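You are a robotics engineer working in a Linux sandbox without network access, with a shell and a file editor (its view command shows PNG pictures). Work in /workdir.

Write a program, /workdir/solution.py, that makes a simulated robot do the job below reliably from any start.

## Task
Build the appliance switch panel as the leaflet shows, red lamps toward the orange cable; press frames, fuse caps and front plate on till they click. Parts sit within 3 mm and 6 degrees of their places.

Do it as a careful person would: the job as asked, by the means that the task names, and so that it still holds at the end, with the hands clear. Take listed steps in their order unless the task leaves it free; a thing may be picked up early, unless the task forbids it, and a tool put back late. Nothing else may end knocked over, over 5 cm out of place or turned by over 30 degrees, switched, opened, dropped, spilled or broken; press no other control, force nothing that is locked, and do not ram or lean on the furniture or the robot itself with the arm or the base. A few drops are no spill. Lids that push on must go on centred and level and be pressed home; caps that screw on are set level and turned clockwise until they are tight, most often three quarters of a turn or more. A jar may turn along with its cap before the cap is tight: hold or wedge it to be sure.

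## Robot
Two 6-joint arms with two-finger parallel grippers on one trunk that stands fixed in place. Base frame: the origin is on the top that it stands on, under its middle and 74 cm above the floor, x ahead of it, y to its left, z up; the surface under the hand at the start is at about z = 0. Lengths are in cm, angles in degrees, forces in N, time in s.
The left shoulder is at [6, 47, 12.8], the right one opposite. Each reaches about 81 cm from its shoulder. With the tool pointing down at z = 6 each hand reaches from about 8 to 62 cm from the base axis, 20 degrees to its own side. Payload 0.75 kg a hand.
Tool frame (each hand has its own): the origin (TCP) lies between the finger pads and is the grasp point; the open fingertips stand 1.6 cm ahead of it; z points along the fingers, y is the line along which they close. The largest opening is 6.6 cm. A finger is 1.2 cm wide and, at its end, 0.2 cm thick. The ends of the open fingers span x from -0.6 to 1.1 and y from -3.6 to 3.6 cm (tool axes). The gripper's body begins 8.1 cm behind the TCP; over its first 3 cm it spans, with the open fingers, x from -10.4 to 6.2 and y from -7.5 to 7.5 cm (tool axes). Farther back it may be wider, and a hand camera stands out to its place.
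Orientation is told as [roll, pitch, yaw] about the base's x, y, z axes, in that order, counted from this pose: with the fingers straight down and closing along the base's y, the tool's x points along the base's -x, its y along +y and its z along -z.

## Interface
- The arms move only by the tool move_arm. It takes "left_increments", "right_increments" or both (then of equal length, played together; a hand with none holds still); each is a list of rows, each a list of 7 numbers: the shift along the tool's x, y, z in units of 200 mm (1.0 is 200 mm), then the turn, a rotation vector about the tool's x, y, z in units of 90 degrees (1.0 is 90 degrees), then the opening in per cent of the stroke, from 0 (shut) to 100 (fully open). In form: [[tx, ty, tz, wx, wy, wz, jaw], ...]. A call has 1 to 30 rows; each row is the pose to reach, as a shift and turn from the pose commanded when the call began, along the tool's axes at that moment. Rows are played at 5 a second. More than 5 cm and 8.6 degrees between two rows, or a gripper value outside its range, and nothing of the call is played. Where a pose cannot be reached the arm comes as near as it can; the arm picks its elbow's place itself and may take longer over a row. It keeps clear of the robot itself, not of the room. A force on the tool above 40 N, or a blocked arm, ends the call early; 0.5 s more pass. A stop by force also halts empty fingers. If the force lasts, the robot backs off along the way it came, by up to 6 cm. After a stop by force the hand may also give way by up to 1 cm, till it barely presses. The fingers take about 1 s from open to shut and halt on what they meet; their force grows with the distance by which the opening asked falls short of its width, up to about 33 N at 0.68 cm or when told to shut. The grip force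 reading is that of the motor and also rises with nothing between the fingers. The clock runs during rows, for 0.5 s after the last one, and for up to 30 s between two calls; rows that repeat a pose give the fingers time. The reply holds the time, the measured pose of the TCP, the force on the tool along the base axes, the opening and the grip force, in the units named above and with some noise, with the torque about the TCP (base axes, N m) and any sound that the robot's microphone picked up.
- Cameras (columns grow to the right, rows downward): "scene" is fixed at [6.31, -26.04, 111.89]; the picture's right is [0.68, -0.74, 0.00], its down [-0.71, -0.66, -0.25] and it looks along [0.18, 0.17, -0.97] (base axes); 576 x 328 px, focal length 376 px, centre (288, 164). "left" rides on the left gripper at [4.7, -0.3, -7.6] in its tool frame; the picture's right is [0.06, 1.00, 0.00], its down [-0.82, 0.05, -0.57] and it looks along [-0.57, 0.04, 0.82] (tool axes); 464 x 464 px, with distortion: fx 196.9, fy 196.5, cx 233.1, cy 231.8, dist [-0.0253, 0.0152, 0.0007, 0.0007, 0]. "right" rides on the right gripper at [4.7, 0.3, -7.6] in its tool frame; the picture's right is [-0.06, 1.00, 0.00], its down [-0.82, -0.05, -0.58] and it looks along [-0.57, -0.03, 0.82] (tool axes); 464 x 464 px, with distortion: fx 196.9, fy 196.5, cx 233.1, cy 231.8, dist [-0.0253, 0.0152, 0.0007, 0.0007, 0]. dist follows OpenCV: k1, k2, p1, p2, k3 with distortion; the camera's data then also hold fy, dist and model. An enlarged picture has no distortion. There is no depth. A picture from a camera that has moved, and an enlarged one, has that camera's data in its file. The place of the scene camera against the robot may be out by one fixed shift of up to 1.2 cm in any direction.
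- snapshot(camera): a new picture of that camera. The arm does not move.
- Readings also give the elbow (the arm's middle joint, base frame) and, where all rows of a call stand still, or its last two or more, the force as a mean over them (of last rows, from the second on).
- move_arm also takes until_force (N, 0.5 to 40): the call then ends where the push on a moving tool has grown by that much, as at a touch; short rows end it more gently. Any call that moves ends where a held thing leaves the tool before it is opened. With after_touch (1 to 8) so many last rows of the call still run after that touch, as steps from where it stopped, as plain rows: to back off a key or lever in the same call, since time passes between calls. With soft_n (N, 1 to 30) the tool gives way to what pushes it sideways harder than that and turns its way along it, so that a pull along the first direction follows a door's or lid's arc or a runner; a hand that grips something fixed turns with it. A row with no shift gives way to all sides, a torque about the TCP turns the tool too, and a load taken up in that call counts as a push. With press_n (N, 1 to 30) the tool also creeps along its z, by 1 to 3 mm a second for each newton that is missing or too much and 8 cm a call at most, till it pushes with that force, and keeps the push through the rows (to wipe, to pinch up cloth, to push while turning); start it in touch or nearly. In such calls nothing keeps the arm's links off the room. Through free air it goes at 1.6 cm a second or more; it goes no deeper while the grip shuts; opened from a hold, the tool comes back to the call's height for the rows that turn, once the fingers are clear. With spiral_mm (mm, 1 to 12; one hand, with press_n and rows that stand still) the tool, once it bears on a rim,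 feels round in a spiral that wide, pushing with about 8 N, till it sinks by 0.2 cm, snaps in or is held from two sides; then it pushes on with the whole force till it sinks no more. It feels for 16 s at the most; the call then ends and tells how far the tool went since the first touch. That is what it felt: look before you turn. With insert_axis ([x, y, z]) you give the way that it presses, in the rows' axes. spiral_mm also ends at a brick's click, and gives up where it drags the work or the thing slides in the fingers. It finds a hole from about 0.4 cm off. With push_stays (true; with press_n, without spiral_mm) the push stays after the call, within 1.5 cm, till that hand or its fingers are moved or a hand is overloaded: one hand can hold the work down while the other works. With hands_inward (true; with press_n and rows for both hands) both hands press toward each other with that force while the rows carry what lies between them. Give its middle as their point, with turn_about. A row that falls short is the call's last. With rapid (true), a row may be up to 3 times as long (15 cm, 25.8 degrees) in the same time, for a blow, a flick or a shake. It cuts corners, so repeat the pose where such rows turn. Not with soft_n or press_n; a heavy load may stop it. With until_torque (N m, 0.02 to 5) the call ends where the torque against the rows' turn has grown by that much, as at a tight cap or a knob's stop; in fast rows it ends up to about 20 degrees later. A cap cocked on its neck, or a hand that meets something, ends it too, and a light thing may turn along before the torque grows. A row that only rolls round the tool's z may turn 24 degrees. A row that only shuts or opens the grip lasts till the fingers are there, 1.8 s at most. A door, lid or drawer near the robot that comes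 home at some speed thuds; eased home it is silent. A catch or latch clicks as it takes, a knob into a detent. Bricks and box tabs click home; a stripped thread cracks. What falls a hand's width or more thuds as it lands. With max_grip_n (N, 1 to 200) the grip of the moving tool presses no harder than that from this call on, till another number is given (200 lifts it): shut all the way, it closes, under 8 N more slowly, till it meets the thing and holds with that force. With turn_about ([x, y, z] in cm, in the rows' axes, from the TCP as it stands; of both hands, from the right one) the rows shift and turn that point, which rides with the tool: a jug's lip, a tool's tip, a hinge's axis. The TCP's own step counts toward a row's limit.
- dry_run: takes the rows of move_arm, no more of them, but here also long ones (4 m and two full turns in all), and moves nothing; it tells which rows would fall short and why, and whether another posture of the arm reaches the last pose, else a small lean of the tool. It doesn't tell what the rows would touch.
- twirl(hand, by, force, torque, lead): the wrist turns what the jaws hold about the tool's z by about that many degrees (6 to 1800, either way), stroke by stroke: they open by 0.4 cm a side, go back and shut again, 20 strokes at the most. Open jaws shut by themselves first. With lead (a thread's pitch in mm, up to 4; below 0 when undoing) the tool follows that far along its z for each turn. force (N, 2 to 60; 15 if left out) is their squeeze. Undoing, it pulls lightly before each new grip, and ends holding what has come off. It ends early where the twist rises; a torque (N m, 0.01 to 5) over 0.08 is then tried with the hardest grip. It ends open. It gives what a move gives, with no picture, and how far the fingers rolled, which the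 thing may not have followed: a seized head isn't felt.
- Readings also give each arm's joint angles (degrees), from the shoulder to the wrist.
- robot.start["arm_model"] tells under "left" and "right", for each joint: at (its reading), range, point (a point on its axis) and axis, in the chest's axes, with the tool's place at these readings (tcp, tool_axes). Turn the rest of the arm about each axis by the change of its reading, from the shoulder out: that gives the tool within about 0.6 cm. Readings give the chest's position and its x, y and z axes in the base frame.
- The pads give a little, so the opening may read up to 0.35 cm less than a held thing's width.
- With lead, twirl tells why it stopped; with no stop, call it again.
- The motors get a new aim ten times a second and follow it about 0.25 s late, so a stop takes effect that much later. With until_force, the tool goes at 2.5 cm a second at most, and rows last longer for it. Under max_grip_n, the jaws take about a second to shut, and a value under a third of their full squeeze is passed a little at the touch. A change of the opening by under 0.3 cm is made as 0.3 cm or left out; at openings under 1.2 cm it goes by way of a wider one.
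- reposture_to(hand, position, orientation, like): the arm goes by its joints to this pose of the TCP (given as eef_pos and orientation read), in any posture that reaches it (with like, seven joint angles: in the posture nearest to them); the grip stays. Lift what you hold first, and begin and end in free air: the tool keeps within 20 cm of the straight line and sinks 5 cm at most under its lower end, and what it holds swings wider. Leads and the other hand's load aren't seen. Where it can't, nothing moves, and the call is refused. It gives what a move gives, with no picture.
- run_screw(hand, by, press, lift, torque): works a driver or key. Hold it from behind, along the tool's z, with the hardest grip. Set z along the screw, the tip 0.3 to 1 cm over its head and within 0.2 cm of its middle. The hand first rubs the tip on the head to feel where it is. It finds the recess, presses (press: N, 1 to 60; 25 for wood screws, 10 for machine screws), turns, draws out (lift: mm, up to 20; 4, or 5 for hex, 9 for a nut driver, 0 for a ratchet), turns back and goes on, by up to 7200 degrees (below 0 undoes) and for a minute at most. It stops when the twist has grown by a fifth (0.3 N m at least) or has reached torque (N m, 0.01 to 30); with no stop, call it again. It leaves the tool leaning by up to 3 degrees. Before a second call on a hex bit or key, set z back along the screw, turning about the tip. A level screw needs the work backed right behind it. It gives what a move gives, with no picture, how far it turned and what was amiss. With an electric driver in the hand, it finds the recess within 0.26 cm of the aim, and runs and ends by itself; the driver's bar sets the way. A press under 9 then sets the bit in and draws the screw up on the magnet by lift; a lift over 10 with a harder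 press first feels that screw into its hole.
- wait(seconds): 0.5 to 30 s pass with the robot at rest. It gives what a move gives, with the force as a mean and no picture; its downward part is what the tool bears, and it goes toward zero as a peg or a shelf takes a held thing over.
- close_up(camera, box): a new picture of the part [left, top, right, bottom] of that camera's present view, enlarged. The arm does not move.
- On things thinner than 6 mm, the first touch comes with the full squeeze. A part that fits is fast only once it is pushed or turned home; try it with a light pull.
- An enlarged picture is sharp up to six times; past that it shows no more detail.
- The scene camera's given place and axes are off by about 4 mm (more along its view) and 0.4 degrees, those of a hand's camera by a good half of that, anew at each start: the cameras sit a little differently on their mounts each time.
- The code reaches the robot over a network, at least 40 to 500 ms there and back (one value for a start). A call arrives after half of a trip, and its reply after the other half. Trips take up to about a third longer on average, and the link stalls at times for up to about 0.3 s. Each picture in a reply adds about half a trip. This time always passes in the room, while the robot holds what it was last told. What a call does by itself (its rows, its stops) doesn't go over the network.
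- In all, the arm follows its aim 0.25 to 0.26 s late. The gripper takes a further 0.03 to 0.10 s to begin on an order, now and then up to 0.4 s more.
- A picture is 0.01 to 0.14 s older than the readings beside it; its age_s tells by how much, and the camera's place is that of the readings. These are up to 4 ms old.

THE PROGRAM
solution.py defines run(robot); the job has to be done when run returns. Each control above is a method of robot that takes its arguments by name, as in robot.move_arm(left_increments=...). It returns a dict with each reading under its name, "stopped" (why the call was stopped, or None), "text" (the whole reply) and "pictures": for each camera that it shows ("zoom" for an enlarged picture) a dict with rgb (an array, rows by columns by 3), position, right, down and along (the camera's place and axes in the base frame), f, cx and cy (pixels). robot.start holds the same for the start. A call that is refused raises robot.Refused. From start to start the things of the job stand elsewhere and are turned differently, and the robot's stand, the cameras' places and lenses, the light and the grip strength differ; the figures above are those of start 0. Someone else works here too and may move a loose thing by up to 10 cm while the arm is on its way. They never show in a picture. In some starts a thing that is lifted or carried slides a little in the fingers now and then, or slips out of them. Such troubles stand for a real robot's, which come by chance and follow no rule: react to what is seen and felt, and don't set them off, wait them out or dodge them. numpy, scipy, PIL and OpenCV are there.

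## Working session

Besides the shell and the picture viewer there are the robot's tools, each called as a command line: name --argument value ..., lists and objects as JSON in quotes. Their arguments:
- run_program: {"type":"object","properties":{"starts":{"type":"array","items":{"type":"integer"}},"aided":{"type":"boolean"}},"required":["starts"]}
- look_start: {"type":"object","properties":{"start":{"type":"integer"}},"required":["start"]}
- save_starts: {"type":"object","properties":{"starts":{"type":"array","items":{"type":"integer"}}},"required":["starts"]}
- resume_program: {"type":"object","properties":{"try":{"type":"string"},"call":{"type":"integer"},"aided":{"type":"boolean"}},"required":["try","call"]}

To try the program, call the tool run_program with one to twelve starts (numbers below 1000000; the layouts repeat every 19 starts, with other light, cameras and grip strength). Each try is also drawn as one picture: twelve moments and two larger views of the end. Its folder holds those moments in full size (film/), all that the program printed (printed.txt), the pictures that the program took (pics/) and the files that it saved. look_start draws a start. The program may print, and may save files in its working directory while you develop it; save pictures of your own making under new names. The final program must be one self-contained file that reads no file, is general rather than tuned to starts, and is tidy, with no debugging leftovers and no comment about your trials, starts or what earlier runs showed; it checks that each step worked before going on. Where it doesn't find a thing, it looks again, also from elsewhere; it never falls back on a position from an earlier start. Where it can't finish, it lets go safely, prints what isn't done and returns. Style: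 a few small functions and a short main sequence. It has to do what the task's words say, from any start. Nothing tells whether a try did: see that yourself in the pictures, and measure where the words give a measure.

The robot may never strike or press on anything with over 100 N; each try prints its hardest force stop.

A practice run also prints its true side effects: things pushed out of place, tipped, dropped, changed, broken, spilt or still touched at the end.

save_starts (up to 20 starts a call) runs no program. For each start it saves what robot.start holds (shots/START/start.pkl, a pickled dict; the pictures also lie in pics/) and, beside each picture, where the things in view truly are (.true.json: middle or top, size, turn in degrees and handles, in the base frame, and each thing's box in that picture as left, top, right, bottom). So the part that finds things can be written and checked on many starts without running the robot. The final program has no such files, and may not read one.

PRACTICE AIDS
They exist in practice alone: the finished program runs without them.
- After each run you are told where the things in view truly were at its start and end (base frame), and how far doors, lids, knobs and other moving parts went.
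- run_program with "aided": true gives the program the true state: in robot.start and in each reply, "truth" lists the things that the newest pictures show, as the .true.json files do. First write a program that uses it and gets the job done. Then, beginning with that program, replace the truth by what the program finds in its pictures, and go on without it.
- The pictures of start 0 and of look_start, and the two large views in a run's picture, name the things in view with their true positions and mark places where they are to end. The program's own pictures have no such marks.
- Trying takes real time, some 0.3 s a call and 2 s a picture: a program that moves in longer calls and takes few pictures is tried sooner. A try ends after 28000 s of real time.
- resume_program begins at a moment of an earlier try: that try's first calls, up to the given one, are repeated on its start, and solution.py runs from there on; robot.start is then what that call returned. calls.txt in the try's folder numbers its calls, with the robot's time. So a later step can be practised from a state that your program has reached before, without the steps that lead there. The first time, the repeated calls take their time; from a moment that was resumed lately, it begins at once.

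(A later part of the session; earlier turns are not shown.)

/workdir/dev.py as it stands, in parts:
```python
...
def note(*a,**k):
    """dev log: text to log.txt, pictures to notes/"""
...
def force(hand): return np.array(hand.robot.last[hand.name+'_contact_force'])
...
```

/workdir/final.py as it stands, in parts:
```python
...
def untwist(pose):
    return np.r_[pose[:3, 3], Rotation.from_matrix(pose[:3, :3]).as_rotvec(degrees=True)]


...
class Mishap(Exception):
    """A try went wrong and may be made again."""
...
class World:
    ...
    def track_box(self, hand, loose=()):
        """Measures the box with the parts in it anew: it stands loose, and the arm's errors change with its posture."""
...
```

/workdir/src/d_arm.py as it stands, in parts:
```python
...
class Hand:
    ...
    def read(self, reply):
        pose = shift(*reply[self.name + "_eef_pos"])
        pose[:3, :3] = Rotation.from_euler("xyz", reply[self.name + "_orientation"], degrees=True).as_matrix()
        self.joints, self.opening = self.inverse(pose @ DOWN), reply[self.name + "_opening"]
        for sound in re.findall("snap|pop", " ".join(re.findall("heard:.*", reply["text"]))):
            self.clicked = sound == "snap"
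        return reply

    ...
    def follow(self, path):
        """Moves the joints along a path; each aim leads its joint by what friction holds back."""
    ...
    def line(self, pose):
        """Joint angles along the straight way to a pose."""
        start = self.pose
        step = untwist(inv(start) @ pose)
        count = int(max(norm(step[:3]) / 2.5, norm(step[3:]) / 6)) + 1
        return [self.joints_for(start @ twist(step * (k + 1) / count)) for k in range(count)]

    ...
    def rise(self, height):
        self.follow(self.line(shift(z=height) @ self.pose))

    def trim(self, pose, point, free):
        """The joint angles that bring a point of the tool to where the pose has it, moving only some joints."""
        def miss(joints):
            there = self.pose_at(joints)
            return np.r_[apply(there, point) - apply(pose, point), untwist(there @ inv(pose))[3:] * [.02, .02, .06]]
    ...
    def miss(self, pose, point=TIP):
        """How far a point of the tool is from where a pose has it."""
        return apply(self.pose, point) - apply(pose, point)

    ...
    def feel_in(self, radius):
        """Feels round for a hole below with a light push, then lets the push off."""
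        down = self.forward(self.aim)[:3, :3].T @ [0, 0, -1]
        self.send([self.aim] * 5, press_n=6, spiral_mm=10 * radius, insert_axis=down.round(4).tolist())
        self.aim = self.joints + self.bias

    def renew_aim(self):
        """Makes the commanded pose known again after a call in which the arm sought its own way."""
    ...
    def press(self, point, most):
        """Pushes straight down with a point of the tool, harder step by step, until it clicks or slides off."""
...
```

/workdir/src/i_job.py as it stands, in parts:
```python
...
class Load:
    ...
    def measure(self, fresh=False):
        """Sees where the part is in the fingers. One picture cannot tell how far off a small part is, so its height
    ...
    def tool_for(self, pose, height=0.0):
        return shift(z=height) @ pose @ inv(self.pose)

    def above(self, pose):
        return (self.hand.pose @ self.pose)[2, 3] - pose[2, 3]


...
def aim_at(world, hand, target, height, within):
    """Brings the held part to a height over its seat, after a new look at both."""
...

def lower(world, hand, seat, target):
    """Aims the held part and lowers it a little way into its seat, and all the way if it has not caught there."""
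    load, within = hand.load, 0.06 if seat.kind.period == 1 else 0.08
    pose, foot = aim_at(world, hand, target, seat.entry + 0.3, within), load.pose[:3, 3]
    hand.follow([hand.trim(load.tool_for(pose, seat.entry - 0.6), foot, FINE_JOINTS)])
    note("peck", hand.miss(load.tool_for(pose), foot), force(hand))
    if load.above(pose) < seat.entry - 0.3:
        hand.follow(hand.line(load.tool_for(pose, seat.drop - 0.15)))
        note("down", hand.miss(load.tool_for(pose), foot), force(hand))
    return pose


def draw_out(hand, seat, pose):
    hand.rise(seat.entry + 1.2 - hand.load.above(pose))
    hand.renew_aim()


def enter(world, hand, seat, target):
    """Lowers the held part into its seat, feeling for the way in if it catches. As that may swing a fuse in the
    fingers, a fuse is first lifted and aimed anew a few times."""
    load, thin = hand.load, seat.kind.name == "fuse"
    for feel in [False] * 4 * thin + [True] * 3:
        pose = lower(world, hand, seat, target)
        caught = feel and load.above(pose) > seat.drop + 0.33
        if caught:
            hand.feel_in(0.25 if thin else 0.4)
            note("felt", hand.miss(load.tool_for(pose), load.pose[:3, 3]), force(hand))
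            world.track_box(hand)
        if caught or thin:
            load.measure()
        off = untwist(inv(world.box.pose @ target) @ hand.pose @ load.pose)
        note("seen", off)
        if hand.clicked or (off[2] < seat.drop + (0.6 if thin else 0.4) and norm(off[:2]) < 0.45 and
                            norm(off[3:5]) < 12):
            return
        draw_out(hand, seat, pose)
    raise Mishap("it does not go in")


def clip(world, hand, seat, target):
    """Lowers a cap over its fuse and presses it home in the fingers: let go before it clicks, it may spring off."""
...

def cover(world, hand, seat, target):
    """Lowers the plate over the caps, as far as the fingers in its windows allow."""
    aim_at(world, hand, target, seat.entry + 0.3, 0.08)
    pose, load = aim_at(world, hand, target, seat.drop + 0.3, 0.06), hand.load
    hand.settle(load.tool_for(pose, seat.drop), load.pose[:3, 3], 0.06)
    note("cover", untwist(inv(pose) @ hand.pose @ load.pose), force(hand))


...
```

```bash
cd /workdir && grep -n "cycle\|GONE\|CLICKED\|PLAN\|heard\|down" runs/053_start108/log.txt | cut -c1-130 | awk '{print}' | head -200
```

```text
2:PLAN cap at x -3, y 3.81 in the box [ 27.63 -14.09   2.04] right -12 1.56 0.0 1.64 True [-3.    3.81  2.08]
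12:down [-0.02  0.08  0.05] [3.3 7.5 2.3]
13:cycle 0 0.06 0.42 [ 0.03  0.   -0.06] [-1.1 -0.4  8.2] [-0.02 -0.04 -0.02]
14:cycle 1 0.05 0.34 [-0.02  0.07  0.02] [ 0.9 -0.1  4.5] [ 0.01 -0.05 -0.48]
15:cycle 2 0.19 0.38 [-0.02 -0.17 -0.01] [-0.1 -1.7  7.5] [-0.11 -0.03 -0.39]
16:cycle 3 0.15 0.37 [0.09 0.21 0.13] [ 2.5  4.3 13.8] [-0.06 -0.26 -0.82]
17:cycle 4 0.18 0.26 [-0.15  0.21  0.16] [ 1.7  3.4 12.7] [-0.04  0.03 -0.63]
18:cycle 5 0.16 0.42 [ 0.   -0.    0.09] [ 2.4  4.3 11.2] [-0.2   0.09 -0.38]
19:cycle 6 0.17 0.39 [-0.02 -0.11 -0.17] [0.2 1.8 2.4] [-0.07 -0.18 -0.42]
20:cycle 7 0.17 0.27 [-0.01  0.2   0.26] [ 1.5  4.5 13.8] [-0.   -0.08 -0.25]
21:cycle 8 0.0 0.2 [0.05 0.1  0.15] [-0.8  0.   7.6] [-0.11  0.   -0.29]
22:cycle 9 0.08 0.26 [-0.    0.11 -0.04] [1.1 1.8 6.6] [ 0.02  0.01 -0.07]
23:cycle 10 0.01 0.39 [0.12 0.13 0.17] [-0.4  0.7 11.1] [-0.05  0.04 -0.42]
24:cycle 11 0.06 0.13 [0.08 0.05 0.06] [-0.1 -1.6  7. ] [ 0.06  0.03 -0.35]
25:cycle 12 0.14 0.39 [ 0.03  0.04 -0.  ] [ 4.2 10.8  4. ] [-0.03 -0.14 -0.48]
26:cycle 13 0.06 0.22 [ 0.08 -0.05  0.29] [ 2.1  3.6 13.3] [ 0.14 -0.12 -0.03]
27:cycle 14 0.06 0.29 [-0.04 -0.04  0.03] [-4.  -6.9  2.9] [-0.08 -0.24 -0.45]
28:cycle 15 0.06 0.41 [-0.05 -0.12 -0.5 ] [2.  2.4 4.6] [ 0.03 -0.1  -0.35]
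29:cycle 16 0.08 0.3 [-0.03 -0.06  0.09] [4.6 8.9 2.5] [-0.11 -0.16 -0.59]
30:cycle 17 0.07 0.13 [-0.01  0.03 -0.05] [0.6 0.4 7.4] [-0.09 -0.12 -0.06]
31:cycle 18 0.08 0.22 [-0.06  0.19  0.34] [-2.4 -4.9  7. ] [-0.07 -0.12 -0.72]
32:cycle 19 0.03 0.37 [0.04 0.15 0.05] [ 2.   4.6 11.1] [-0.06  0.15 -0.28]
33:cycle 20 0.1 0.3 [0.09 0.05 0.  ] [ 1.4  3.9 12.1] [-0.04  0.01 -0.34]
34:cycle 21 0.18 0.2 [-0.09  0.06  0.2 ] [3.5 4.  5.9] [ 0.07 -0.05 -0.41]
35:cycle 22 0.08 0.31 [0.01 0.15 0.23] [-1.4 -1.9  7.1] [-0.11 -0.08 -0.39]
36:cycle 23 0.16 0.19 [0.05 0.19 0.12] [5.2 9.7 3. ] [ 0.01  0.09 -0.38]
37:cycle 24 0.09 0.3 [ 0.    0.07 -0.02] [ 2.   3.4 12.3] [-0.03  0.09 -0.29]
38:cycle 25 0.18 0.44 [-0.19  0.18  0.15] [ 2.   4.6 13.5] [-0.13 -0.11 -0.54]
39:cycle 26 0.0 0.11 [-0.06  0.02 -0.  ] [0.6 0.7 7.6] [-0.35  0.   -0.67]
40:cycle 27 0.08 0.4 [0.02 0.03 0.14] [4.  8.6 4.7] [ 0.   -0.06 -0.25]
41:cycle 28 0.12 0.18 [0.02 0.07 0.16] [ 0.   0.1 10. ] [-0.02 -0.01  0.01]
42:cycle 29 0.04 0.26 [-0.03  0.06 -0.11] [4.6 9.4 3.3] [ 0.04  0.05 -0.39]
43:cycle 30 0.04 0.32 [0.05 0.05 0.14] [0.  0.7 0.7] [-0.04  0.02 -0.24]
44:cycle 31 0.02 0.41 [-0.04  0.02 -0.16] [1.2 1.6 5.1] [ 0.   -0.04  0.12]
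45:cycle 32 0.03 0.34 [-0.03  0.03 -0.1 ] [0.7 1.1 6.8] [-0.13 -0.14 -0.7 ]
46:cycle 33 0.06 0.14 [0.08 0.09 0.05] [ 0.  -0.2  7.2] [-0.11  0.06 -0.34]
47:cycle 34 0.11 0.12 [-0.09  0.14  0.15] [ 5.3 11.7  2.3] [ 0.09  0.06 -0.17]
48:cycle 35 0.02 0.14 [-0.06 -0.11  0.07] [ 0.3 -0.3  3.3] [-0.12  0.06  0.01]
49:cycle 36 0.15 0.19 [-0.24 -0.03  0.2 ] [-1.  -3.4  3.2] [-0.1  -0.2  -0.26]
50:cycle 37 0.16 0.42 [0.26 0.13 0.27] [-0.9 -2.2  7.9] [-0.29 -0.06 -0.21]
51:cycle 38 0.2 0.13 [-0.19  0.03  0.13] [1.2 3.9 9.6] [ 0.1   0.12 -0.35]
52:cycle 39 0.01 0.34 [0.06 0.09 0.13] [ 0.2 -0.9  8. ] [-0.21 -0.06 -0.29]
53:cycle 40 0.1 0.19 [0.14 0.15 0.22] [ 2.7  5.  11.8] [-0.04  0.09 -0.09]
54:cycle 41 0.19 0.19 [0.13 0.11 0.2 ] [5.2 9.9 4.2] [ 0.07  0.01 -0.24]
55:cycle 42 0.18 0.13 [ 0.02 -0.13  0.09] [ 2.2  2.9 10.4] [0.08 0.09 0.17]
56:cycle 43 0.03 0.12 [-0.01  0.07 -0.07] [-2.1 -4.2  3.3] [-0.07 -0.18 -0.22]
57:cycle 44 0.09 0.14 [ 0.1   0.12 -0.05] [1.  3.3 7.9] [-0.03  0.09 -0.15]
60:PLAN cap at x -3, y 1.27 in the box [ 27.56 -19.22   2.01] right -12 1.56 0.0 1.32 True [-3.    1.27  2.08]
70:down [-0.01 -0.03  0.14] [4.2 7.8 3.5]
71:cycle 0 0.03 0.11 [-0.12 -0.03  0.07] [0.3 0.4 3.4] [-0.01 -0.05  0.04]
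72:cycle 1 0.14 0.42 [-0.03  0.3   0.33] [-1.5 -3.3  6.8] [-0.15 -0.04 -0.43]
73:cycle 2 0.16 0.33 [-0.07  0.41  0.43] [-1.   0.4 10.1] [-0.06  0.21 -0.17]
74:cycle 3 0.04 0.42 [ 0.04  0.07 -0.08] [-1.2 -0.3  9.6] [-0.17  0.15 -0.47]
75:cycle 4 0.06 0.22 [-0.03 -0.03 -0.08] [ 0.  -3.2  4.5] [-0.   -0.04 -0.51]
76:cycle 5 0.14 0.43 [-0.05  0.07  0.04] [ 0.1  2.  13.2] [-0.08 -0.03 -0.41]
77:cycle 6 0.14 0.38 [0.13 0.02 0.45] [ 0.8  1.5 14.6] [-0.06 -0.13 -0.75]
78:cycle 7 0.02 0.16 [ 0.03  0.01 -0.04] [-2.8 -4.9  4.2] [-0.01 -0.26 -0.55]
79:cycle 8 0.02 0.45 [ 0.04  0.11 -0.06] [-2.4 -5.4  7.3] [ 0.03 -0.08 -0.58]
80:cycle 9 0.05 0.39 [-0.08  0.3   0.3 ] [-0.2  0.6  9.5] [-0.03 -0.07 -0.6 ]
81:cycle 10 0.13 0.45 [ 0.12 -0.06 -0.24] [-0.5  0.1  6.6] [-0.2   0.01 -0.54]
82:cycle 11 0.18 0.23 [-0.15 -0.09  0.03] [0.9 2.4 3.6] [-0.01 -0.06 -0.37]
83:cycle 12 0.19 0.23 [0.08 0.37 0.24] [1.  2.2 9.4] [-0.11 -0.14 -0.08]
84:cycle 13 0.1 0.32 [0.   0.16 0.19] [0.  0.7 9.2] [ 0.06  0.29 -0.12]
85:cycle 14 0.12 0.27 [-0.08  0.23  0.27] [ 0.9  1.9 10.7] [-0.02  0.11 -0.24]
86:cycle 15 0.05 0.44 [0.01 0.13 0.01] [ 1.1  2.4 12.3] [-0.13  0.03 -0.51]
87:cycle 16 0.13 0.21 [-0.09 -0.06 -0.03] [-0.1 -1.   5.1] [-0.08 -0.07 -0.62]
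88:cycle 17 0.05 0.34 [-0.01  0.02  0.03] [-2.5 -6.2  4.1] [-0.21 -0.05 -0.24]
89:cycle 18 0.16 0.35 [0.08 0.35 0.22] [0.7 0.1 9. ] [ 0.05 -0.14 -0.49]
90:cycle 19 0.12 0.21 [0.03 0.23 0.23] [-1.5  0.7  7. ] [-0.03  0.19 -0.37]
91:GONE 20 0.46
94:PLAN cap at x -3, y -1.27 in the box [ 27.41 -24.55   2.03] right -6 1.56 0.0 1.01 True [-3.   -1.27  2.08]
104:down [ 0.01  0.04 -0.04] [5.2 8.9 2.1]
105:cycle 0 0.09 0.27 [-0.04 -0.03 -0.08] [-0.5  0.2  6.6] [-0.02 -0.09 -0.12]
106:cycle 1 0.12 0.14 [ 0.   -0.18  0.28] [-1.6 -3.6  8.3] [-0.06 -0.09 -0.55]
107:cycle 2 0.1 0.19 [0.13 0.19 0.1 ] [-1.6 -2.   6.9] [-0.08 -0.21 -0.37]
108:cycle 3 0.03 0.33 [ 0.04 -0.02 -0.21] [-0.4  0.7  7.1] [ 0.11  0.13 -0.28]
109:cycle 4 0.18 0.12 [-0.07 -0.01  0.12] [1.1 1.5 8.2] [-0.05 -0.16 -0.65]
110:cycle 5 0.02 0.3 [0.06 0.08 0.03] [0.6 0.6 7.4] [-0.17 -0.25 -0.24]
111:cycle 6 0.06 0.32 [-0.02 -0.03  0.11] [-0.9 -0.6  6.5] [ 0.03  0.01 -0.33]
112:cycle 7 0.11 0.34 [0.1  0.07 0.03] [ 1.6  4.1 12.4] [-0.08 -0.09 -0.36]
113:cycle 8 0.1 0.42 [ 0.01  0.05 -0.26] [-0.6 -3.7  5.4] [ 0.01 -0.13 -0.56]
114:cycle 9 0.15 0.16 [0.05 0.14 0.03] [0.8 1.1 9. ] [-0.06 -0.05 -0.8 ]
115:cycle 10 0.0 0.4 [ 0.03  0.12 -0.06] [0.3 1.6 9.7] [-0.06  0.14 -0.25]
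116:cycle 11 0.15 0.18 [0.13 0.21 0.23] [ 3.7  5.6 11.7] [-0.05 -0.03 -0.44]
117:cycle 12 0.01 0.3 [0.01 0.08 0.09] [ 1.4  2.7 12.5] [ 0.   -0.02 -0.22]
118:cycle 13 0.05 0.36 [0.01 0.05 0.07] [ 2.5  4.4 12.6] [ 0.02 -0.04 -0.3 ]
119:cycle 14 0.12 0.41 [ 0.12 -0.02 -0.14] [0.9 3.3 8.2] [-0.11 -0.13 -0.42]
120:cycle 15 0.06 0.11 [-0.03  0.08 -0.09] [-2.7 -4.9  3.1] [ 0.04 -0.17 -0.58]
121:cycle 16 0.12 0.39 [-0.02 -0.09 -0.04] [-1.8 -5.2  4.8] [-0.01  0.05 -0.14]
122:cycle 17 0.05 0.35 [ 0.07  0.01 -0.15] [-1.2 -1.3  6.1] [-0.06 -0.13 -0.58]
123:cycle 18 0.17 0.12 [0.2  0.04 0.4 ] [ 2.3  2.9 13.1] [ 0.06 -0.05 -0.55]
124:cycle 19 0.17 0.42 [0.14 0.17 0.03] [0.3 0.  8.5] [ 0.11 -0.02 -0.39]
125:cycle 20 0.02 0.2 [0.03 0.1  0.43] [-1.8 -4.4  6.3] [ 0.11  0.13 -0.49]
126:cycle 21 0.1 0.13 [-0.03  0.1   0.14] [-0.6  0.3 10. ] [ 0.01  0.05 -0.12]
127:cycle 22 0.03 0.33 [-0.02  0.06 -0.09] [3.2 5.9 2.8] [-0.08  0.13 -0.26]
128:cycle 23 0.11 0.33 [0.09 0.08 0.13] [-0.2 -1.7  9. ] [-0.07 -0.1  -0.11]
129:cycle 24 0.13 0.17 [-0.01 -0.06  0.28] [ 0.9  1.8 11.5] [ 0.02  0.04 -0.46]
130:cycle 25 0.16 0.22 [-0.2   0.24  0.19] [-0.9 -0.5  8.9] [-0.06 -0.17 -0.27]
131:cycle 26 0.11 0.25 [0.03 0.12 0.02] [-2.  -3.1  8.8] [-0.    0.11 -0.15]
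132:cycle 27 0.13 0.12 [-0.12  0.13  0.14] [4.5 8.1 3.2] [-0.03  0.03 -0.43]
133:cycle 28 0.08 0.31 [ 0.09  0.07 -0.15] [-1.9 -4.1  3.7] [-0.12  0.06 -0.03]
134:cycle 29 0.11 0.35 [0.09 0.08 0.02] [-1.  -2.1  8.6] [ 0.06 -0.03 -0.43]
135:cycle 30 0.18 0.37 [-0.1   0.28  0.16] [ 2.7  4.4 14.4] [ 0.    0.01 -0.36]
136:cycle 31 0.13 0.38 [-0.04 -0.03  0.02] [ 0.6  1.4 10.1] [-0.06  0.02 -0.59]
137:cycle 32 0.15 0.42 [-0.05  0.04  0.32] [ 1.7  2.6 14.4] [-0.12 -0.22 -0.69]
138:cycle 33 0.07 0.11 [ 0.08  0.11 -0.03] [-1.2 -3.1  4.2] [-0.16 -0.08 -0.54]
139:cycle 34 0.15 0.3 [ 0.13  0.03 -0.11] [0.9 1.9 9.5] [ 0.08  0.12 -0.08]
140:cycle 35 0.11 0.11 [0.   0.1  0.14] [-0.1  0.4  5.7] [ 0.06 -0.01 -0.44]
141:cycle 36 0.13 0.44 [0.22 0.27 0.16] [ 1.2  4.4 13. ] [-0.03  0.02 -0.28]
142:cycle 37 0.09 0.45 [0.09 0.05 0.17] [ 0.4  0.4 10.7] [ 0.1   0.06 -0.59]
143:cycle 38 0.1 0.35 [-0.03 -0.    0.04] [ 1.   4.3 11.9] [-0.   -0.14 -0.42]
144:cycle 39 0.1 0.2 [-0.01 -0.01  0.11] [0.5 0.8 2. ] [-0.09 -0.09 -0.45]
145:cycle 40 0.07 0.32 [0.12 0.25 0.33] [-0.7 -0.2 11.4] [-0.04 -0.03 -0.14]
146:cycle 41 0.03 0.36 [-0.02  0.   -0.01] [ 0.1 -0.9  5.8] [ 0.12  0.05 -0.52]
147:cycle 42 0.0 0.37 [ 0.02  0.14 -0.  ] [ 1.8  2.5 12.7] [-0.05 -0.03 -0.39]
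148:cycle 43 0.06 0.23 [0.14 0.19 0.39] [-0.9 -1.2  9.4] [-0.02  0.02 -0.37]
149:cycle 44 0.1 0.39 [ 0.13 -0.    0.01] [-0.7  0.3  6.8] [ 0.09  0.12 -0.33]
152:PLAN cap at x -3, y -3.81 in the box [ 27.4  -29.75   2.02] right -6 1.56 0.0 0.91 True [-3.   -3.81  2.08]
162:down [ 0.07 -0.02 -0.02] [3.5 7.1 3.2]
163:cycle 0 0.09 0.19 [-0.09  0.08  0.36] [ 0.1  1.3 14. ] [ 0.01 -0.11 -0.31]
164:cycle 1 0.17 0.15 [0.22 0.01 0.15] [-0.6 -1.9  8. ] [-0.19 -0.14 -0.43]
165:cycle 2 0.05 0.4 [ 0.08  0.03 -0.16] [1.7 1.4 7.2] [ 0.14 -0.07 -0.36]
166:cycle 3 0.19 0.38 [ 0.09  0.08 -0.04] [-1.8 -2.   8.8] [-0.   -0.03 -0.55]
167:cycle 4 0.16 0.24 [-0.15 -0.13  0.28] [-2.  -2.5 11.2] [ 0.05 -0.02 -0.54]
168:cycle 5 0.1 0.24 [0.1  0.18 0.17] [-1.3 -3.7  8.8] [-0.27 -0.17 -0.45]
169:cycle 6 0.03 0.17 [0.06 0.15 0.22] [-0.9 -0.8  9.4] [ 0.08  0.12 -0.46]
170:cycle 7 0.15 0.38 [ 0.19 -0.12  0.08] [-0.5 -2.8  8.8] [ 0.04  0.06 -0.22]
171:cycle 8 0.16 0.11 [ 0.08 -0.19  0.25] [ 1.   3.4 14.4] [ 0.14 -0.14 -0.44]
172:cycle 9 0.11 0.19 [ 0.15  0.18 -0.03] [ 1.2  3.  12.4] [ 0.01 -0.35 -0.41]
173:cycle 10 0.15 0.15 [0.11 0.03 0.21] [ 1.9  3.7 13.6] [ 0.06  0.   -0.4 ]
174:cycle 11 0.18 0.23 [ 0.21  0.05 -0.04] [ 0.8  3.1 13. ] [ 0.14 -0.14 -0.35]
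175:cycle 12 0.04 0.11 [ 0.06  0.11 -0.03] [ 0.1 -2.7  3.6] [ 0.15 -0.06 -0.45]
176:cycle 13 0.1 0.2 [0.29 0.14 0.38] [ 1.4  1.6 13.6] [-0.01  0.01 -0.41]
177:cycle 14 0.13 0.13 [ 0.14 -0.07  0.29] [-1.5 -2.2  8.2] [ 0.16  0.05 -0.2 ]
178:cycle 15 0.14 0.17 [0.07 0.13 0.03] [1.5 2.8 9.7] [ 0.09 -0.17 -0.24]
179:cycle 16 0.01 0.11 [ 0.05  0.05 -0.05] [0.5 0.9 4.4] [ 0.02  0.04 -0.41]
180:cycle 17 0.08 0.23 [-0.01  0.22  0.34] [-1.4 -1.   9.8] [-0.05  0.08 -0.23]
181:cycle 18 0.18 0.19 [-0.05  0.25  0.21] [ 2.   1.4 12.7] [ 0.01  0.19 -0.18]
182:cycle 19 0.03 0.31 [ 0.01 -0.12 -0.16] [-1.4 -1.7  5.5] [-0.08  0.19 -0.19]
183:cycle 20 0.15 0.28 [0.14 0.18 0.2 ] [-2.4 -3.7  6.8] [-0.05 -0.14 -0.51]
184:cycle 21 0.09 0.44 [ 0.02 -0.01 -0.03] [ 1.5  3.5 11.7] [ 0.11  0.14 -0.28]
185:cycle 22 0.17 0.45 [ 0.    0.08 -0.12] [ 2.   1.6 10. ] [-0.06 -0.17 -0.43]
186:cycle 23 0.15 0.42 [-0.02  0.07  0.11] [ 1.   1.3 12.8] [-0.33  0.01 -0.63]
187:cycle 24 0.1 0.25 [0.06 0.01 0.01] [-1.  -1.6  7.4] [-0.08 -0.06 -0.29]
188:cycle 25 0.16 0.43 [0.02 0.28 0.11] [ 0.9  1.8 13.9] [ 0.04  0.   -0.36]
189:cycle 26 0.13 0.19 [ 0.08  0.01 -0.02] [-2.4 -1.9  7.4] [-0.09  0.09 -0.56]
190:cycle 27 0.11 0.44 [0.16 0.17 0.11] [ 0.2 -0.1 11. ] [ 0.14 -0.08 -0.39]
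191:cycle 28 0.16 0.28 [-0.13  0.06  0.16] [-1.7 -1.4 11.5] [ 0.06 -0.   -0.41]
192:cycle 29 0.07 0.32 [-0.07 -0.12  0.03] [0.9 2.1 8.6] [-0.15 -0.04 -0.61]
193:cycle 30 0.14 0.42 [0.26 0.13 0.32] [-1.  -2.1 11.4] [-0.14 -0.21 -0.47]
194:cycle 31 0.12 0.18 [0.17 0.26 0.18] [1.3 1.4 7.5] [ 0.16  0.01 -0.54]
195:cycle 32 0.01 0.34 [ 0.06  0.13 -0.02] [1.2 0.1 8.6] [ 0.16  0.23 -0.01]
196:cycle 33 0.18 0.25 [-0.22  0.09  0.22] [ 1.4  2.8 13.4] [-0.03  0.02 -0.45]
197:cycle 34 0.04 0.36 [0.09 0.09 0.13] [ 1.2  0.8 13.8] [-0.31 -0.11 -0.57]
198:cycle 35 0.06 0.33 [-0.01 -0.02 -0.  ] [-1.3 -2.   6. ] [-0.11  0.03 -0.48]
199:cycle 36 0.15 0.41 [-0.03  0.28  0.23] [ 0.1  0.4 13.3] [-0.06 -0.05 -0.45]
200:cycle 37 0.19 0.27 [-0.11  0.2   0.33] [ 0.9  0.2 10.7] [-0.06  0.2  -0.46]
201:cycle 38 0.07 0.13 [ 0.04 -0.08 -0.09] [-2.3 -4.3  5.1] [-0.21  0.04 -0.42]
202:cycle 39 0.09 0.2 [0.15 0.16 0.07] [-2.2 -3.8  8. ] [ 0.04 -0.17 -0.52]
203:cycle 40 0.11 0.22 [0.05 0.29 0.25] [ 0.  -0.3  8.6] [ 0.11  0.09 -0.33]
204:cycle 41 0.06 0.21 [ 0.01 -0.06  0.07] [-0.4 -1.3  7.1] [ 0.01  0.24 -0.35]
205:cycle 42 0.18 0.4 [0.16 0.39 0.12] [0.  0.1 9.2] [ 0.02 -0.09 -0.37]
206:cycle 43 0.13 0.15 [0.11 0.   0.29] [ 0.2 -0.8  9.8] [ 0.08  0.37 -0.2 ]
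207:cycle 44 0.07 0.36 [-0.05  0.07  0.16] [-0.7 -1.1 10.9] [-0.11 -0.06 -0.22]
```

```bash
cd /workdir && rm hook.py && : > resume.txt && cat /tmp/ed.py && python3 - <<'E'
exec(open('/tmp/ed.py').read())
s=open('/workdir/src/i_job.py').read()
a=s.index('def lower(world'); b=s.index('def cover(world')
s=s[:a]+'''def lower(world, hand, seat, target):
    """Aims the held part and lowers it a little way into its seat, and all the way if it has not caught there."""
    load, within = hand.load, 0.06 if seat.kind.period == 1 else 0.08
    pose, foot = aim_at(world, hand, target, seat.entry + 0.3, within), load.pose[:3, 3]
    hand.follow([hand.trim(load.tool_for(pose, seat.entry - 0.6), foot, FINE_JOINTS)])
    note("peck", hand.miss(load.tool_for(pose), foot), force(hand))
    if load.above(pose) < seat.entry - 0.3:
        hand.follow(hand.line(load.tool_for(pose, seat.drop - 0.15)))
        note("down", hand.miss(load.tool_for(pose), foot), force(hand))
    return pose


def enter(world, hand, seat, target):
    """Lowers the held part into its seat, feeling for the way in if it catches. As that may swing a fuse in the
    fingers, a fuse is first lifted and aimed anew a few times."""
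    load, thin = hand.load, seat.kind.name == "fuse"
    for feel in [False] * 4 * thin + [True] * 3:
        pose = lower(world, hand, seat, target)
        caught = feel and load.above(pose) > seat.drop + 0.33
        if caught:
            hand.feel_in(0.25 if thin else 0.4)
            note("felt", hand.miss(load.tool_for(pose), load.pose[:3, 3]), force(hand))
            world.track_box(hand)
        if caught or thin:
            load.measure()
        off = untwist(inv(world.box.pose @ target) @ hand.pose @ load.pose)
        note("seen", off)
        if hand.clicked or (off[2] < seat.drop + (0.6 if thin else 0.4) and norm(off[:2]) < 0.45 and
                            norm(off[3:5]) < 12):
            return
        hand.rise(seat.entry + 1.2 - load.above(pose))
        hand.renew_aim()
    raise Mishap("it does not go in")


def clip(world, hand, seat, target):
    """Lowers a cap over its fuse and presses as hard as the grip bears: let go before it clicks, it may spring off."""
    enter(world, hand, seat, target)
    hand.press(hand.load.pose[:3, 3], 21)
    note("clip", hand.clicked, force(hand))


'''+s[b:]
open('/workdir/src/i_job.py','w').write(s)
E
grep -n -A70 "PLAN yellow" runs/052_start120/log.txt | cut -c1-210 | head -120
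```

```text
def sub(f,a,b,n=1):
    f='/workdir/src/'+f if '/' not in f else f
    s=open(f).read(); assert s.count(a)>=1,(f,a); assert n!=1 or s.count(a)==1,(f,a,s.count(a)); open(f,'w').write(s.replace(a,b))
def between(f,a,b,new):
    f='/workdir/src/'+f
    s=open(f).read(); i=s.index(a); j=s.index(b,i+1) if b else len(s); open(f,'w').write(s[:i]+new+s[j:])
159:PLAN yellow switch at x 3, y -3.81 in the box [15.19  8.17  0.83] left 30 3.17 0.0 4.05 True [ 3.   -3.81 -1.55]
160-recognise yellow switch [14.63  7.97  1.27] 67 -121 0.48 0.48 #79
161:PLAN yellow switch at x 3, y -3.81 in the box [14.63  7.97  1.27] left 12 3.17 0.0 1.45 True [ 3.   -3.81 -1.55]
162-recognise yellow switch [14.76  7.94  1.44] 86 -121 0.63 0.63 #80
163:PLAN yellow switch at x 3, y -3.81 in the box [14.76  7.94  1.44] left 30 3.17 0.0 3.89 True [ 3.   -3.81 -1.55]
164-recognise yellow switch [14.78  7.89  1.42] 86 -120 0.57 0.57 #81
165-recognise yellow switch [14.86  7.92  1.35] 86 -120 0.42 0.42 #82
166-shut 3.1 [ 0.1   0.16 -0.32]
167-held 0.17 [-0.08 -0.03 -0.   -0.2   0.02  0.24] 0.17 [-0.08 -0.03 -0.   -0.2   0.02  0.24]  #83
168-  [254] move_arm  393.7 | stopped in row 4 (left hand): the held thing left the tool; the commanded pose is now the measured one
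169-MISHAP it slipped out of the fingers
170-scan [12.6   8.98  2.  ] #84
171-recognise yellow switch [15.31  9.17  1.42] 86 -118 0.79 0.79 #85
172:PLAN yellow switch at x 3, y -3.81 in the box [15.31  9.17  1.42] left 30 3.17 0.0 3.9 True [ 3.   -3.81 -1.55]
173-recognise yellow switch [14.8   8.93  1.42] 86 -118 0.60 0.60 #86
174-recognise yellow switch [14.89  8.93  1.37] 86 -118 0.43 0.43 #87
175-shut 3.08 [-0.    0.13 -0.19]
176-held 0.18 [-0.04  0.    0.   -0.1   0.   -0.11] 0.18 [-0.04  0.    0.   -0.1   0.   -0.11]  #88
177-held 0.6 [-0.   -0.01  0.07 -0.1   0.01  0.13] 0.6 [-0.   -0.01  0.07 -0.1   0.01  0.13]  #89
178-  [274] move_arm  426.1 | heard: thud / stopped in row 9 (left hand): the held thing left the tool; the commanded pose is now the measured one
179-MISHAP it slipped out of the fingers
180-scan [15.72 10.13  2.  ] #90
181-recognise yellow switch [16.85  0.43  0.93] 96 -110 0.72 0.72 #91
182-STUCK yellow switch at x 3, y -3.81 in the box no part for it could be found and reached
```

View /workdir/runs/052_start120/film.png

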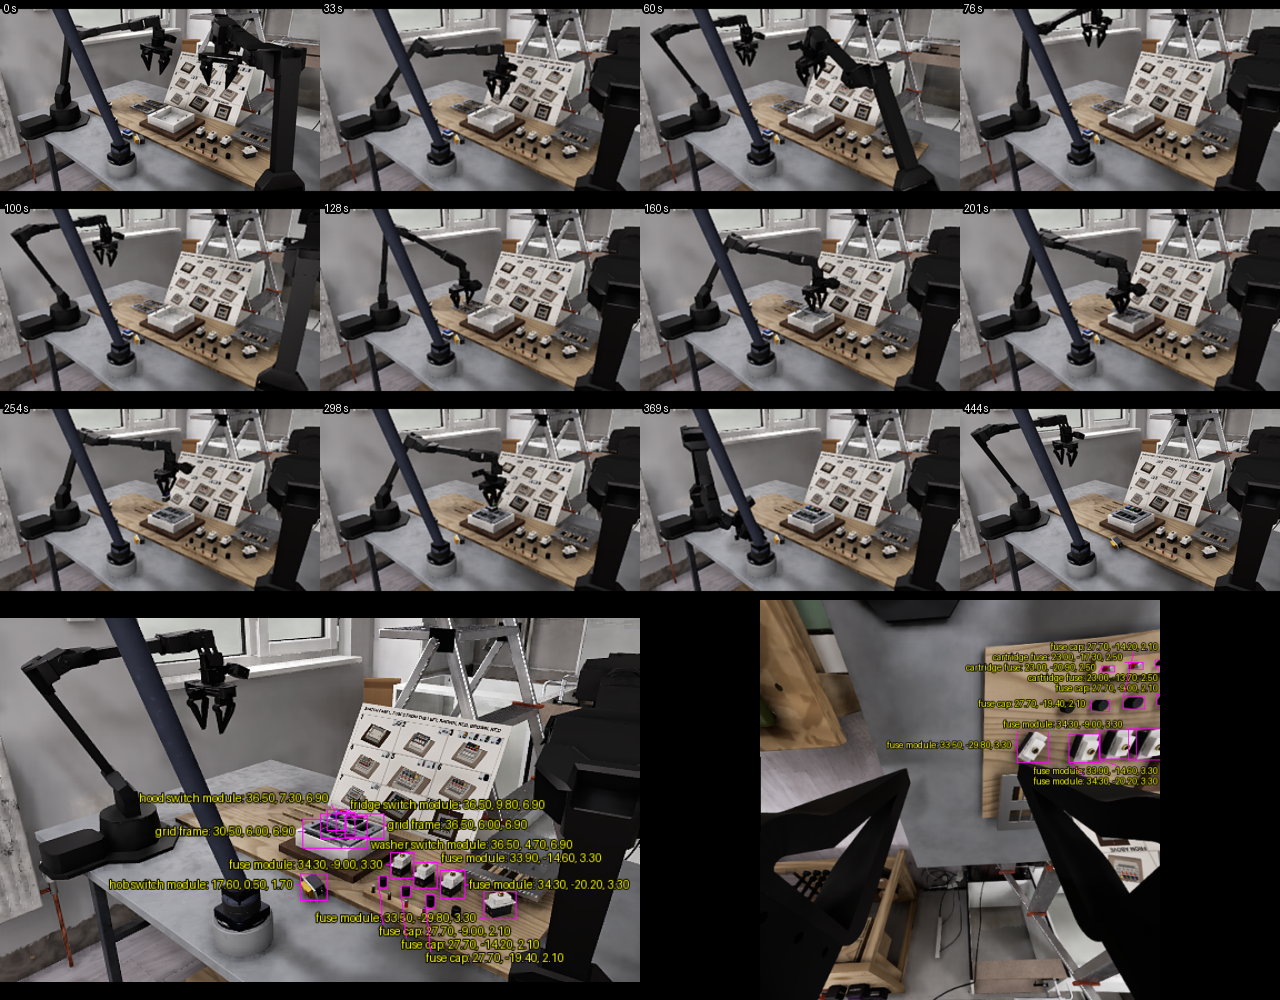

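```bash
cd /workdir && cat src/g_grips.py src/h_plan.py
```

```text
# ---------------------------------------------------------------- where the gripper fits

FINGER_DOTS = np.array([(x, y, 1.6 - back) for back in (0, .3, .6, 1, 1.4, 1.9, 2.5, 3.2, 4.1, 5.5, 7.5)
                        for x in np.linspace(-.3 - .33 * back, .85 + .2 * back, 4)
                        for y in (.02 * back, .2 + .42 * back)])
BODY_DOTS = np.array([(x, y, -8.1) for x in np.linspace(-10.4, 6.2, 10) for y in np.linspace(-7.5, 7.5, 9)] +
                     [(x, y, z) for x in (-10.4, 0, 6.2) for y in (-7.5, 0, 7.5) for z in (-11, -16)] +
                     [(x, y, -7) for x in (3.5, 6.2) for y in (-1.5, 1.5)])


class Grip:
    """A way to hold a part: the tool's pose in the part's frame, and the width between the fingers. To keep off
    an obstacle, the tool may come at the part from somewhat aside, opened wider."""

    def __init__(self, point, yaw, tilt, width, cost=0.0, aside=0.0):
        lift = 0.55 * abs(np.sin(np.radians(tilt)))
        self.pose = shift(*point) @ shift(z=lift) @ turn(z=yaw) @ turn(y=tilt) @ DOWN @ shift(*-TIP)
        self.yaw, self.tilt, self.width, self.cost, self.aside = yaw, tilt, width, cost, aside
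        self.way, self.opening = (yaw, width, aside), min(width + 1.4 + 2 * abs(aside), STROKE)

    def round(self, part, back=0.0):
        """The tool's pose with the open fingers round a part, or some way back from there."""
        return part.pose @ self.pose @ shift(y=self.aside, z=-back)


def grips(spots, yaws, width, tilts, cost=0.0):
    return [Grip(spot, yaw, tilt, width, cost + (tilt / 20) ** 2) for spot in spots for yaw in yaws
            for tilt in range(tilts[0], tilts[1] + 1, 6)]


ALONG, ACROSS, ROUND = (-90, 90), (0, 180), range(0, 360, 15)
MODULES = [name for name in KINDS if name.endswith(("switch", "module"))]
MODULE_GRIPS = grips([(0, 0, 2.62)], ALONG, 3.17, (-54, 54)) + grips([(0, 0, 2.62)], ACROSS, 2.0, (-54, 54), 1)
ASIDE_GRIPS = [Grip((0, 0, 2.62), grip.yaw, grip.tilt, grip.width, grip.cost, aside)
               for grip in MODULE_GRIPS for aside in (-1, 1)]
RAILS = [(x, y) for x in (-2.455, 2.455) for y in (-1.27, 1.27)]
FRAME_GRIPS = [grip for z, cost in ((-.2, 0), (.15, 3)) for grip in grips([(0, 0, z)], ALONG, 5.7, (-36, 36), cost) +
               grips([(x, y, z) for x, y in RAILS], ALONG, .79, (-30, 30), cost + 1.5)]
# The plate is held through two windows, with the lower corners of the fingertips between the blocks that it lies on.
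PLATE_GRIPS = [Grip((0, -np.copysign(0.95 + 0.011 * abs(tilt), yaw * tilt), .75), yaw, tilt, 2.6, (tilt / 20) ** 2)
               for yaw in ALONG for tilt in range(-36, 37, 6)]
GRIPS = {"frame": FRAME_GRIPS,
         "plate": PLATE_GRIPS,
         "cap": grips([(0, 0, .6)], ROUND, 1.56, (-54, 0)),
         "fuse": grips([(0, 0, 1.75)], ROUND, .6, (-54, 0)),
         **dict.fromkeys(MODULES, MODULE_GRIPS)}
BODY_GRIPS = [Grip((0, 0, 0.55), yaw, tilt, width) for yaws, width in ((ALONG, 3.95), (ACROSS, 2.16))
              for yaw in yaws for tilt in range(-180, 180, 10) if abs(tilt) >= 60]


class Room:
    """Measures how clear of a scene the gripper is."""

    def __init__(self, scene):
        planes = [solid.planes @ inv(pose) for solid, pose in scene]
        self.starts = np.cumsum([0] + [len(p) for p in planes[:-1]])
        self.planes = np.concatenate(planes).astype(np.float32)

    def depth(self, points):
        """About how far each point is outside the scene."""
        heights = self.planes[:, :3] @ np.float32(points).T + self.planes[:, 3:]
        return np.maximum.reduceat(heights, self.starts).min(0)

    def gap(self, pose, opening):
        """What is left of the gripper's clearance after a margin that grows toward the wrist."""
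        side = FINGER_DOTS + (0, opening / 2, 0)
        dots = np.r_[side, side * (1, -1, 1), BODY_DOTS]
        return (self.depth(apply(pose, dots)) - 0.07 * (1.6 - dots[:, 2])).min()
# ---------------------------------------------------------------- choosing how to move a part

SPOTS = [(x, y) for x in (13, 24, 28, 32, 36, 40, 44) for y in range(-44, 45, 4)]
RING = np.array([(r * np.cos(a), r * np.sin(a), 0) for r in (0.3, 0.65, 1) for a in np.arange(16) * np.pi / 8])
RELAY_COST = 3.0


class Seat:
    """A place in the box. On its way down a part first meets something at the height entry above it, and it is
    let go at the height drop. If it has to click, spread tells how far apart the fingers are that press it."""

    def __init__(self, family, place, entry, drop=0.0, spread=None, colour=None):
        self.kind, self.pose, self.colour = KINDS[family], shift(*place), colour
        self.entry, self.drop, self.spread = entry, drop, spread
        self.name = f"{colour or ''} {family} at x {place[0]}, y {place[1]} in the box".strip()

    def fits(self, part):
        return not part.seated and part.kind.family == self.kind.family and part.colour in (None, self.colour)


class Move:
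    """One pick and place. Its target is in the box's frame if it is the seat, else in the base frame."""

    def __init__(self, cost, hand, grip, target, final):
        self.cost, self.hand, self.grip, self.target, self.final = cost, hand, grip, target, final


class Planner:
    """Finds the easiest way of a part to its seat, if need be by way of a free spot where it is gripped anew."""

    def __init__(self, world, part):
        self.world, self.part, self.kind = world, part, part.kind
        self.room, self.known = Room(world.scene([part])), {}
        self.failed = [(hand, grip.way) for hand, grip in world.failed_at(part.kind, part.middle)]

    def strain(self, hand, grip, pose, play, aside=0.0):
        """The cost of a grip on the part at a pose, with the fingers some play wider; infinite if it cannot be had."""
        tool, opening = pose @ grip.pose @ shift(y=aside), min(grip.width + play + 2 * abs(aside), STROKE)
        key = hand.name, opening, np.rint(20 * tool).astype(int).tobytes()
            left = min(hand.room(p) for p in (tool, shift(z=4) @ tool, tool @ shift(z=-4)))
            gap = self.room.gap(tool, opening) if left > 3 else 0
            self.known[key] = 10 / left + 0.05 / gap if gap > 0.05 else np.inf

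    def picks(self, grips):
        """The grips that can be had where the part lies, with their costs. A way of gripping that has failed here
        costs more, and after two failures it is given up."""
        options = [(self.strain(hand, grip, self.part.pose, 1.2, grip.aside), hand, grip)
                   for hand in self.world.hands for grip in grips if self.failed.count((hand, grip.way)) < 2]
        return [(cost + grip.cost / 4 + 2 * self.failed.count((hand, grip.way)), hand, grip)
                for cost, hand, grip in options if cost < np.inf]

    def insertions(self, seat):
        box, play = shift(z=seat.drop) @ self.world.box.pose, 0.1 if seat.drop > 1 else 0.5
        moves = [Move(grip.cost + self.strain(hand, grip, box @ target, play), hand, grip, target, True)
                 for hand in self.world.hands for grip in GRIPS[self.kind.family]
                 for target in seat.kind.alike(seat.pose, 15)]
        return sorted((move for move in moves if move.cost < np.inf), key=lambda move: move.cost)

    def free_spots(self):
        """Level places on the board or the table with nothing on them."""
        ring = RING * (self.kind.radius + 0.8)
        for x, y in SPOTS:
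            for level in (0, 1.2):
                if (self.room.depth(ring + (x, y, level + 0.7)).min() > 0.5 and
                        self.room.depth(ring + (x, y, level - 0.3)).max() < 0 and
                        all(norm(at - (x, y)) > radius + self.kind.radius for at, radius in self.world.stands)):
                    yield shift(x, y, level)

    def relays(self, picks, rests, onward):
        """Moves that set the part down elsewhere in one of some rests, with the cost of the onward moves from there."""
        picks = sorted(picks, key=lambda pick: pick[0])[:24]
        ways = [(0.02 * (norm(spot[:3, 3] - self.part.middle) + norm(spot[:3, 3] - self.world.box.middle)), spot)
                for spot in self.free_spots()]
        good = 0
        for way, spot in sorted(ways, key=lambda item: item[0]):
            if good > 30 or not picks:
                return
            for pose in [spot @ turn(z=yaw) @ rest for yaw in range(0, 360, 30) for rest in rests]:
                cost, hand, grip = min(((cost + self.strain(hand, grip, pose, 1.2), hand, grip)
                                        for cost, hand, grip in picks), key=lambda pick: pick[0])
                if cost < np.inf:
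                    later = min([move.cost + self.strain(move.hand, move.grip, pose, 1.2) for move in onward] + [40])
                    good += later < 40
                    yield Move(RELAY_COST + cost + way + later, hand, grip, pose, False)

    def best(self, seat):
        family = self.kind.family
        picks, insertions = self.picks(GRIPS[family]), self.insertions(seat)
        if not insertions:
            return None
        costs = {(hand, grip): cost for cost, hand, grip in picks}
        moves = [Move(move.cost + costs[move.hand, move.grip], move.hand, move.grip, move.target, True)
                 for move in insertions if (move.hand, move.grip) in costs]
        if family != "fuse" and min([move.cost for move in moves] + [np.inf]) > insertions[0].cost + RELAY_COST + 1:
            moves += self.relays(picks, UPRIGHT, insertions[:6])
        if family in MODULES and (self.failed or not moves):
            moves += self.relays(self.picks(ASIDE_GRIPS), UPRIGHT, insertions[:6])
        if family in MODULES and not moves:
            slanted = [Move(0, hand, grip, None, False) for hand in self.world.hands for grip in GRIPS[family]
                       if abs(grip.tilt) == 48]
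            moves += self.relays(self.picks(BODY_GRIPS), self.kind.rests[1:], slanted)
        return min(moves, key=lambda move: move.cost, default=None)
```

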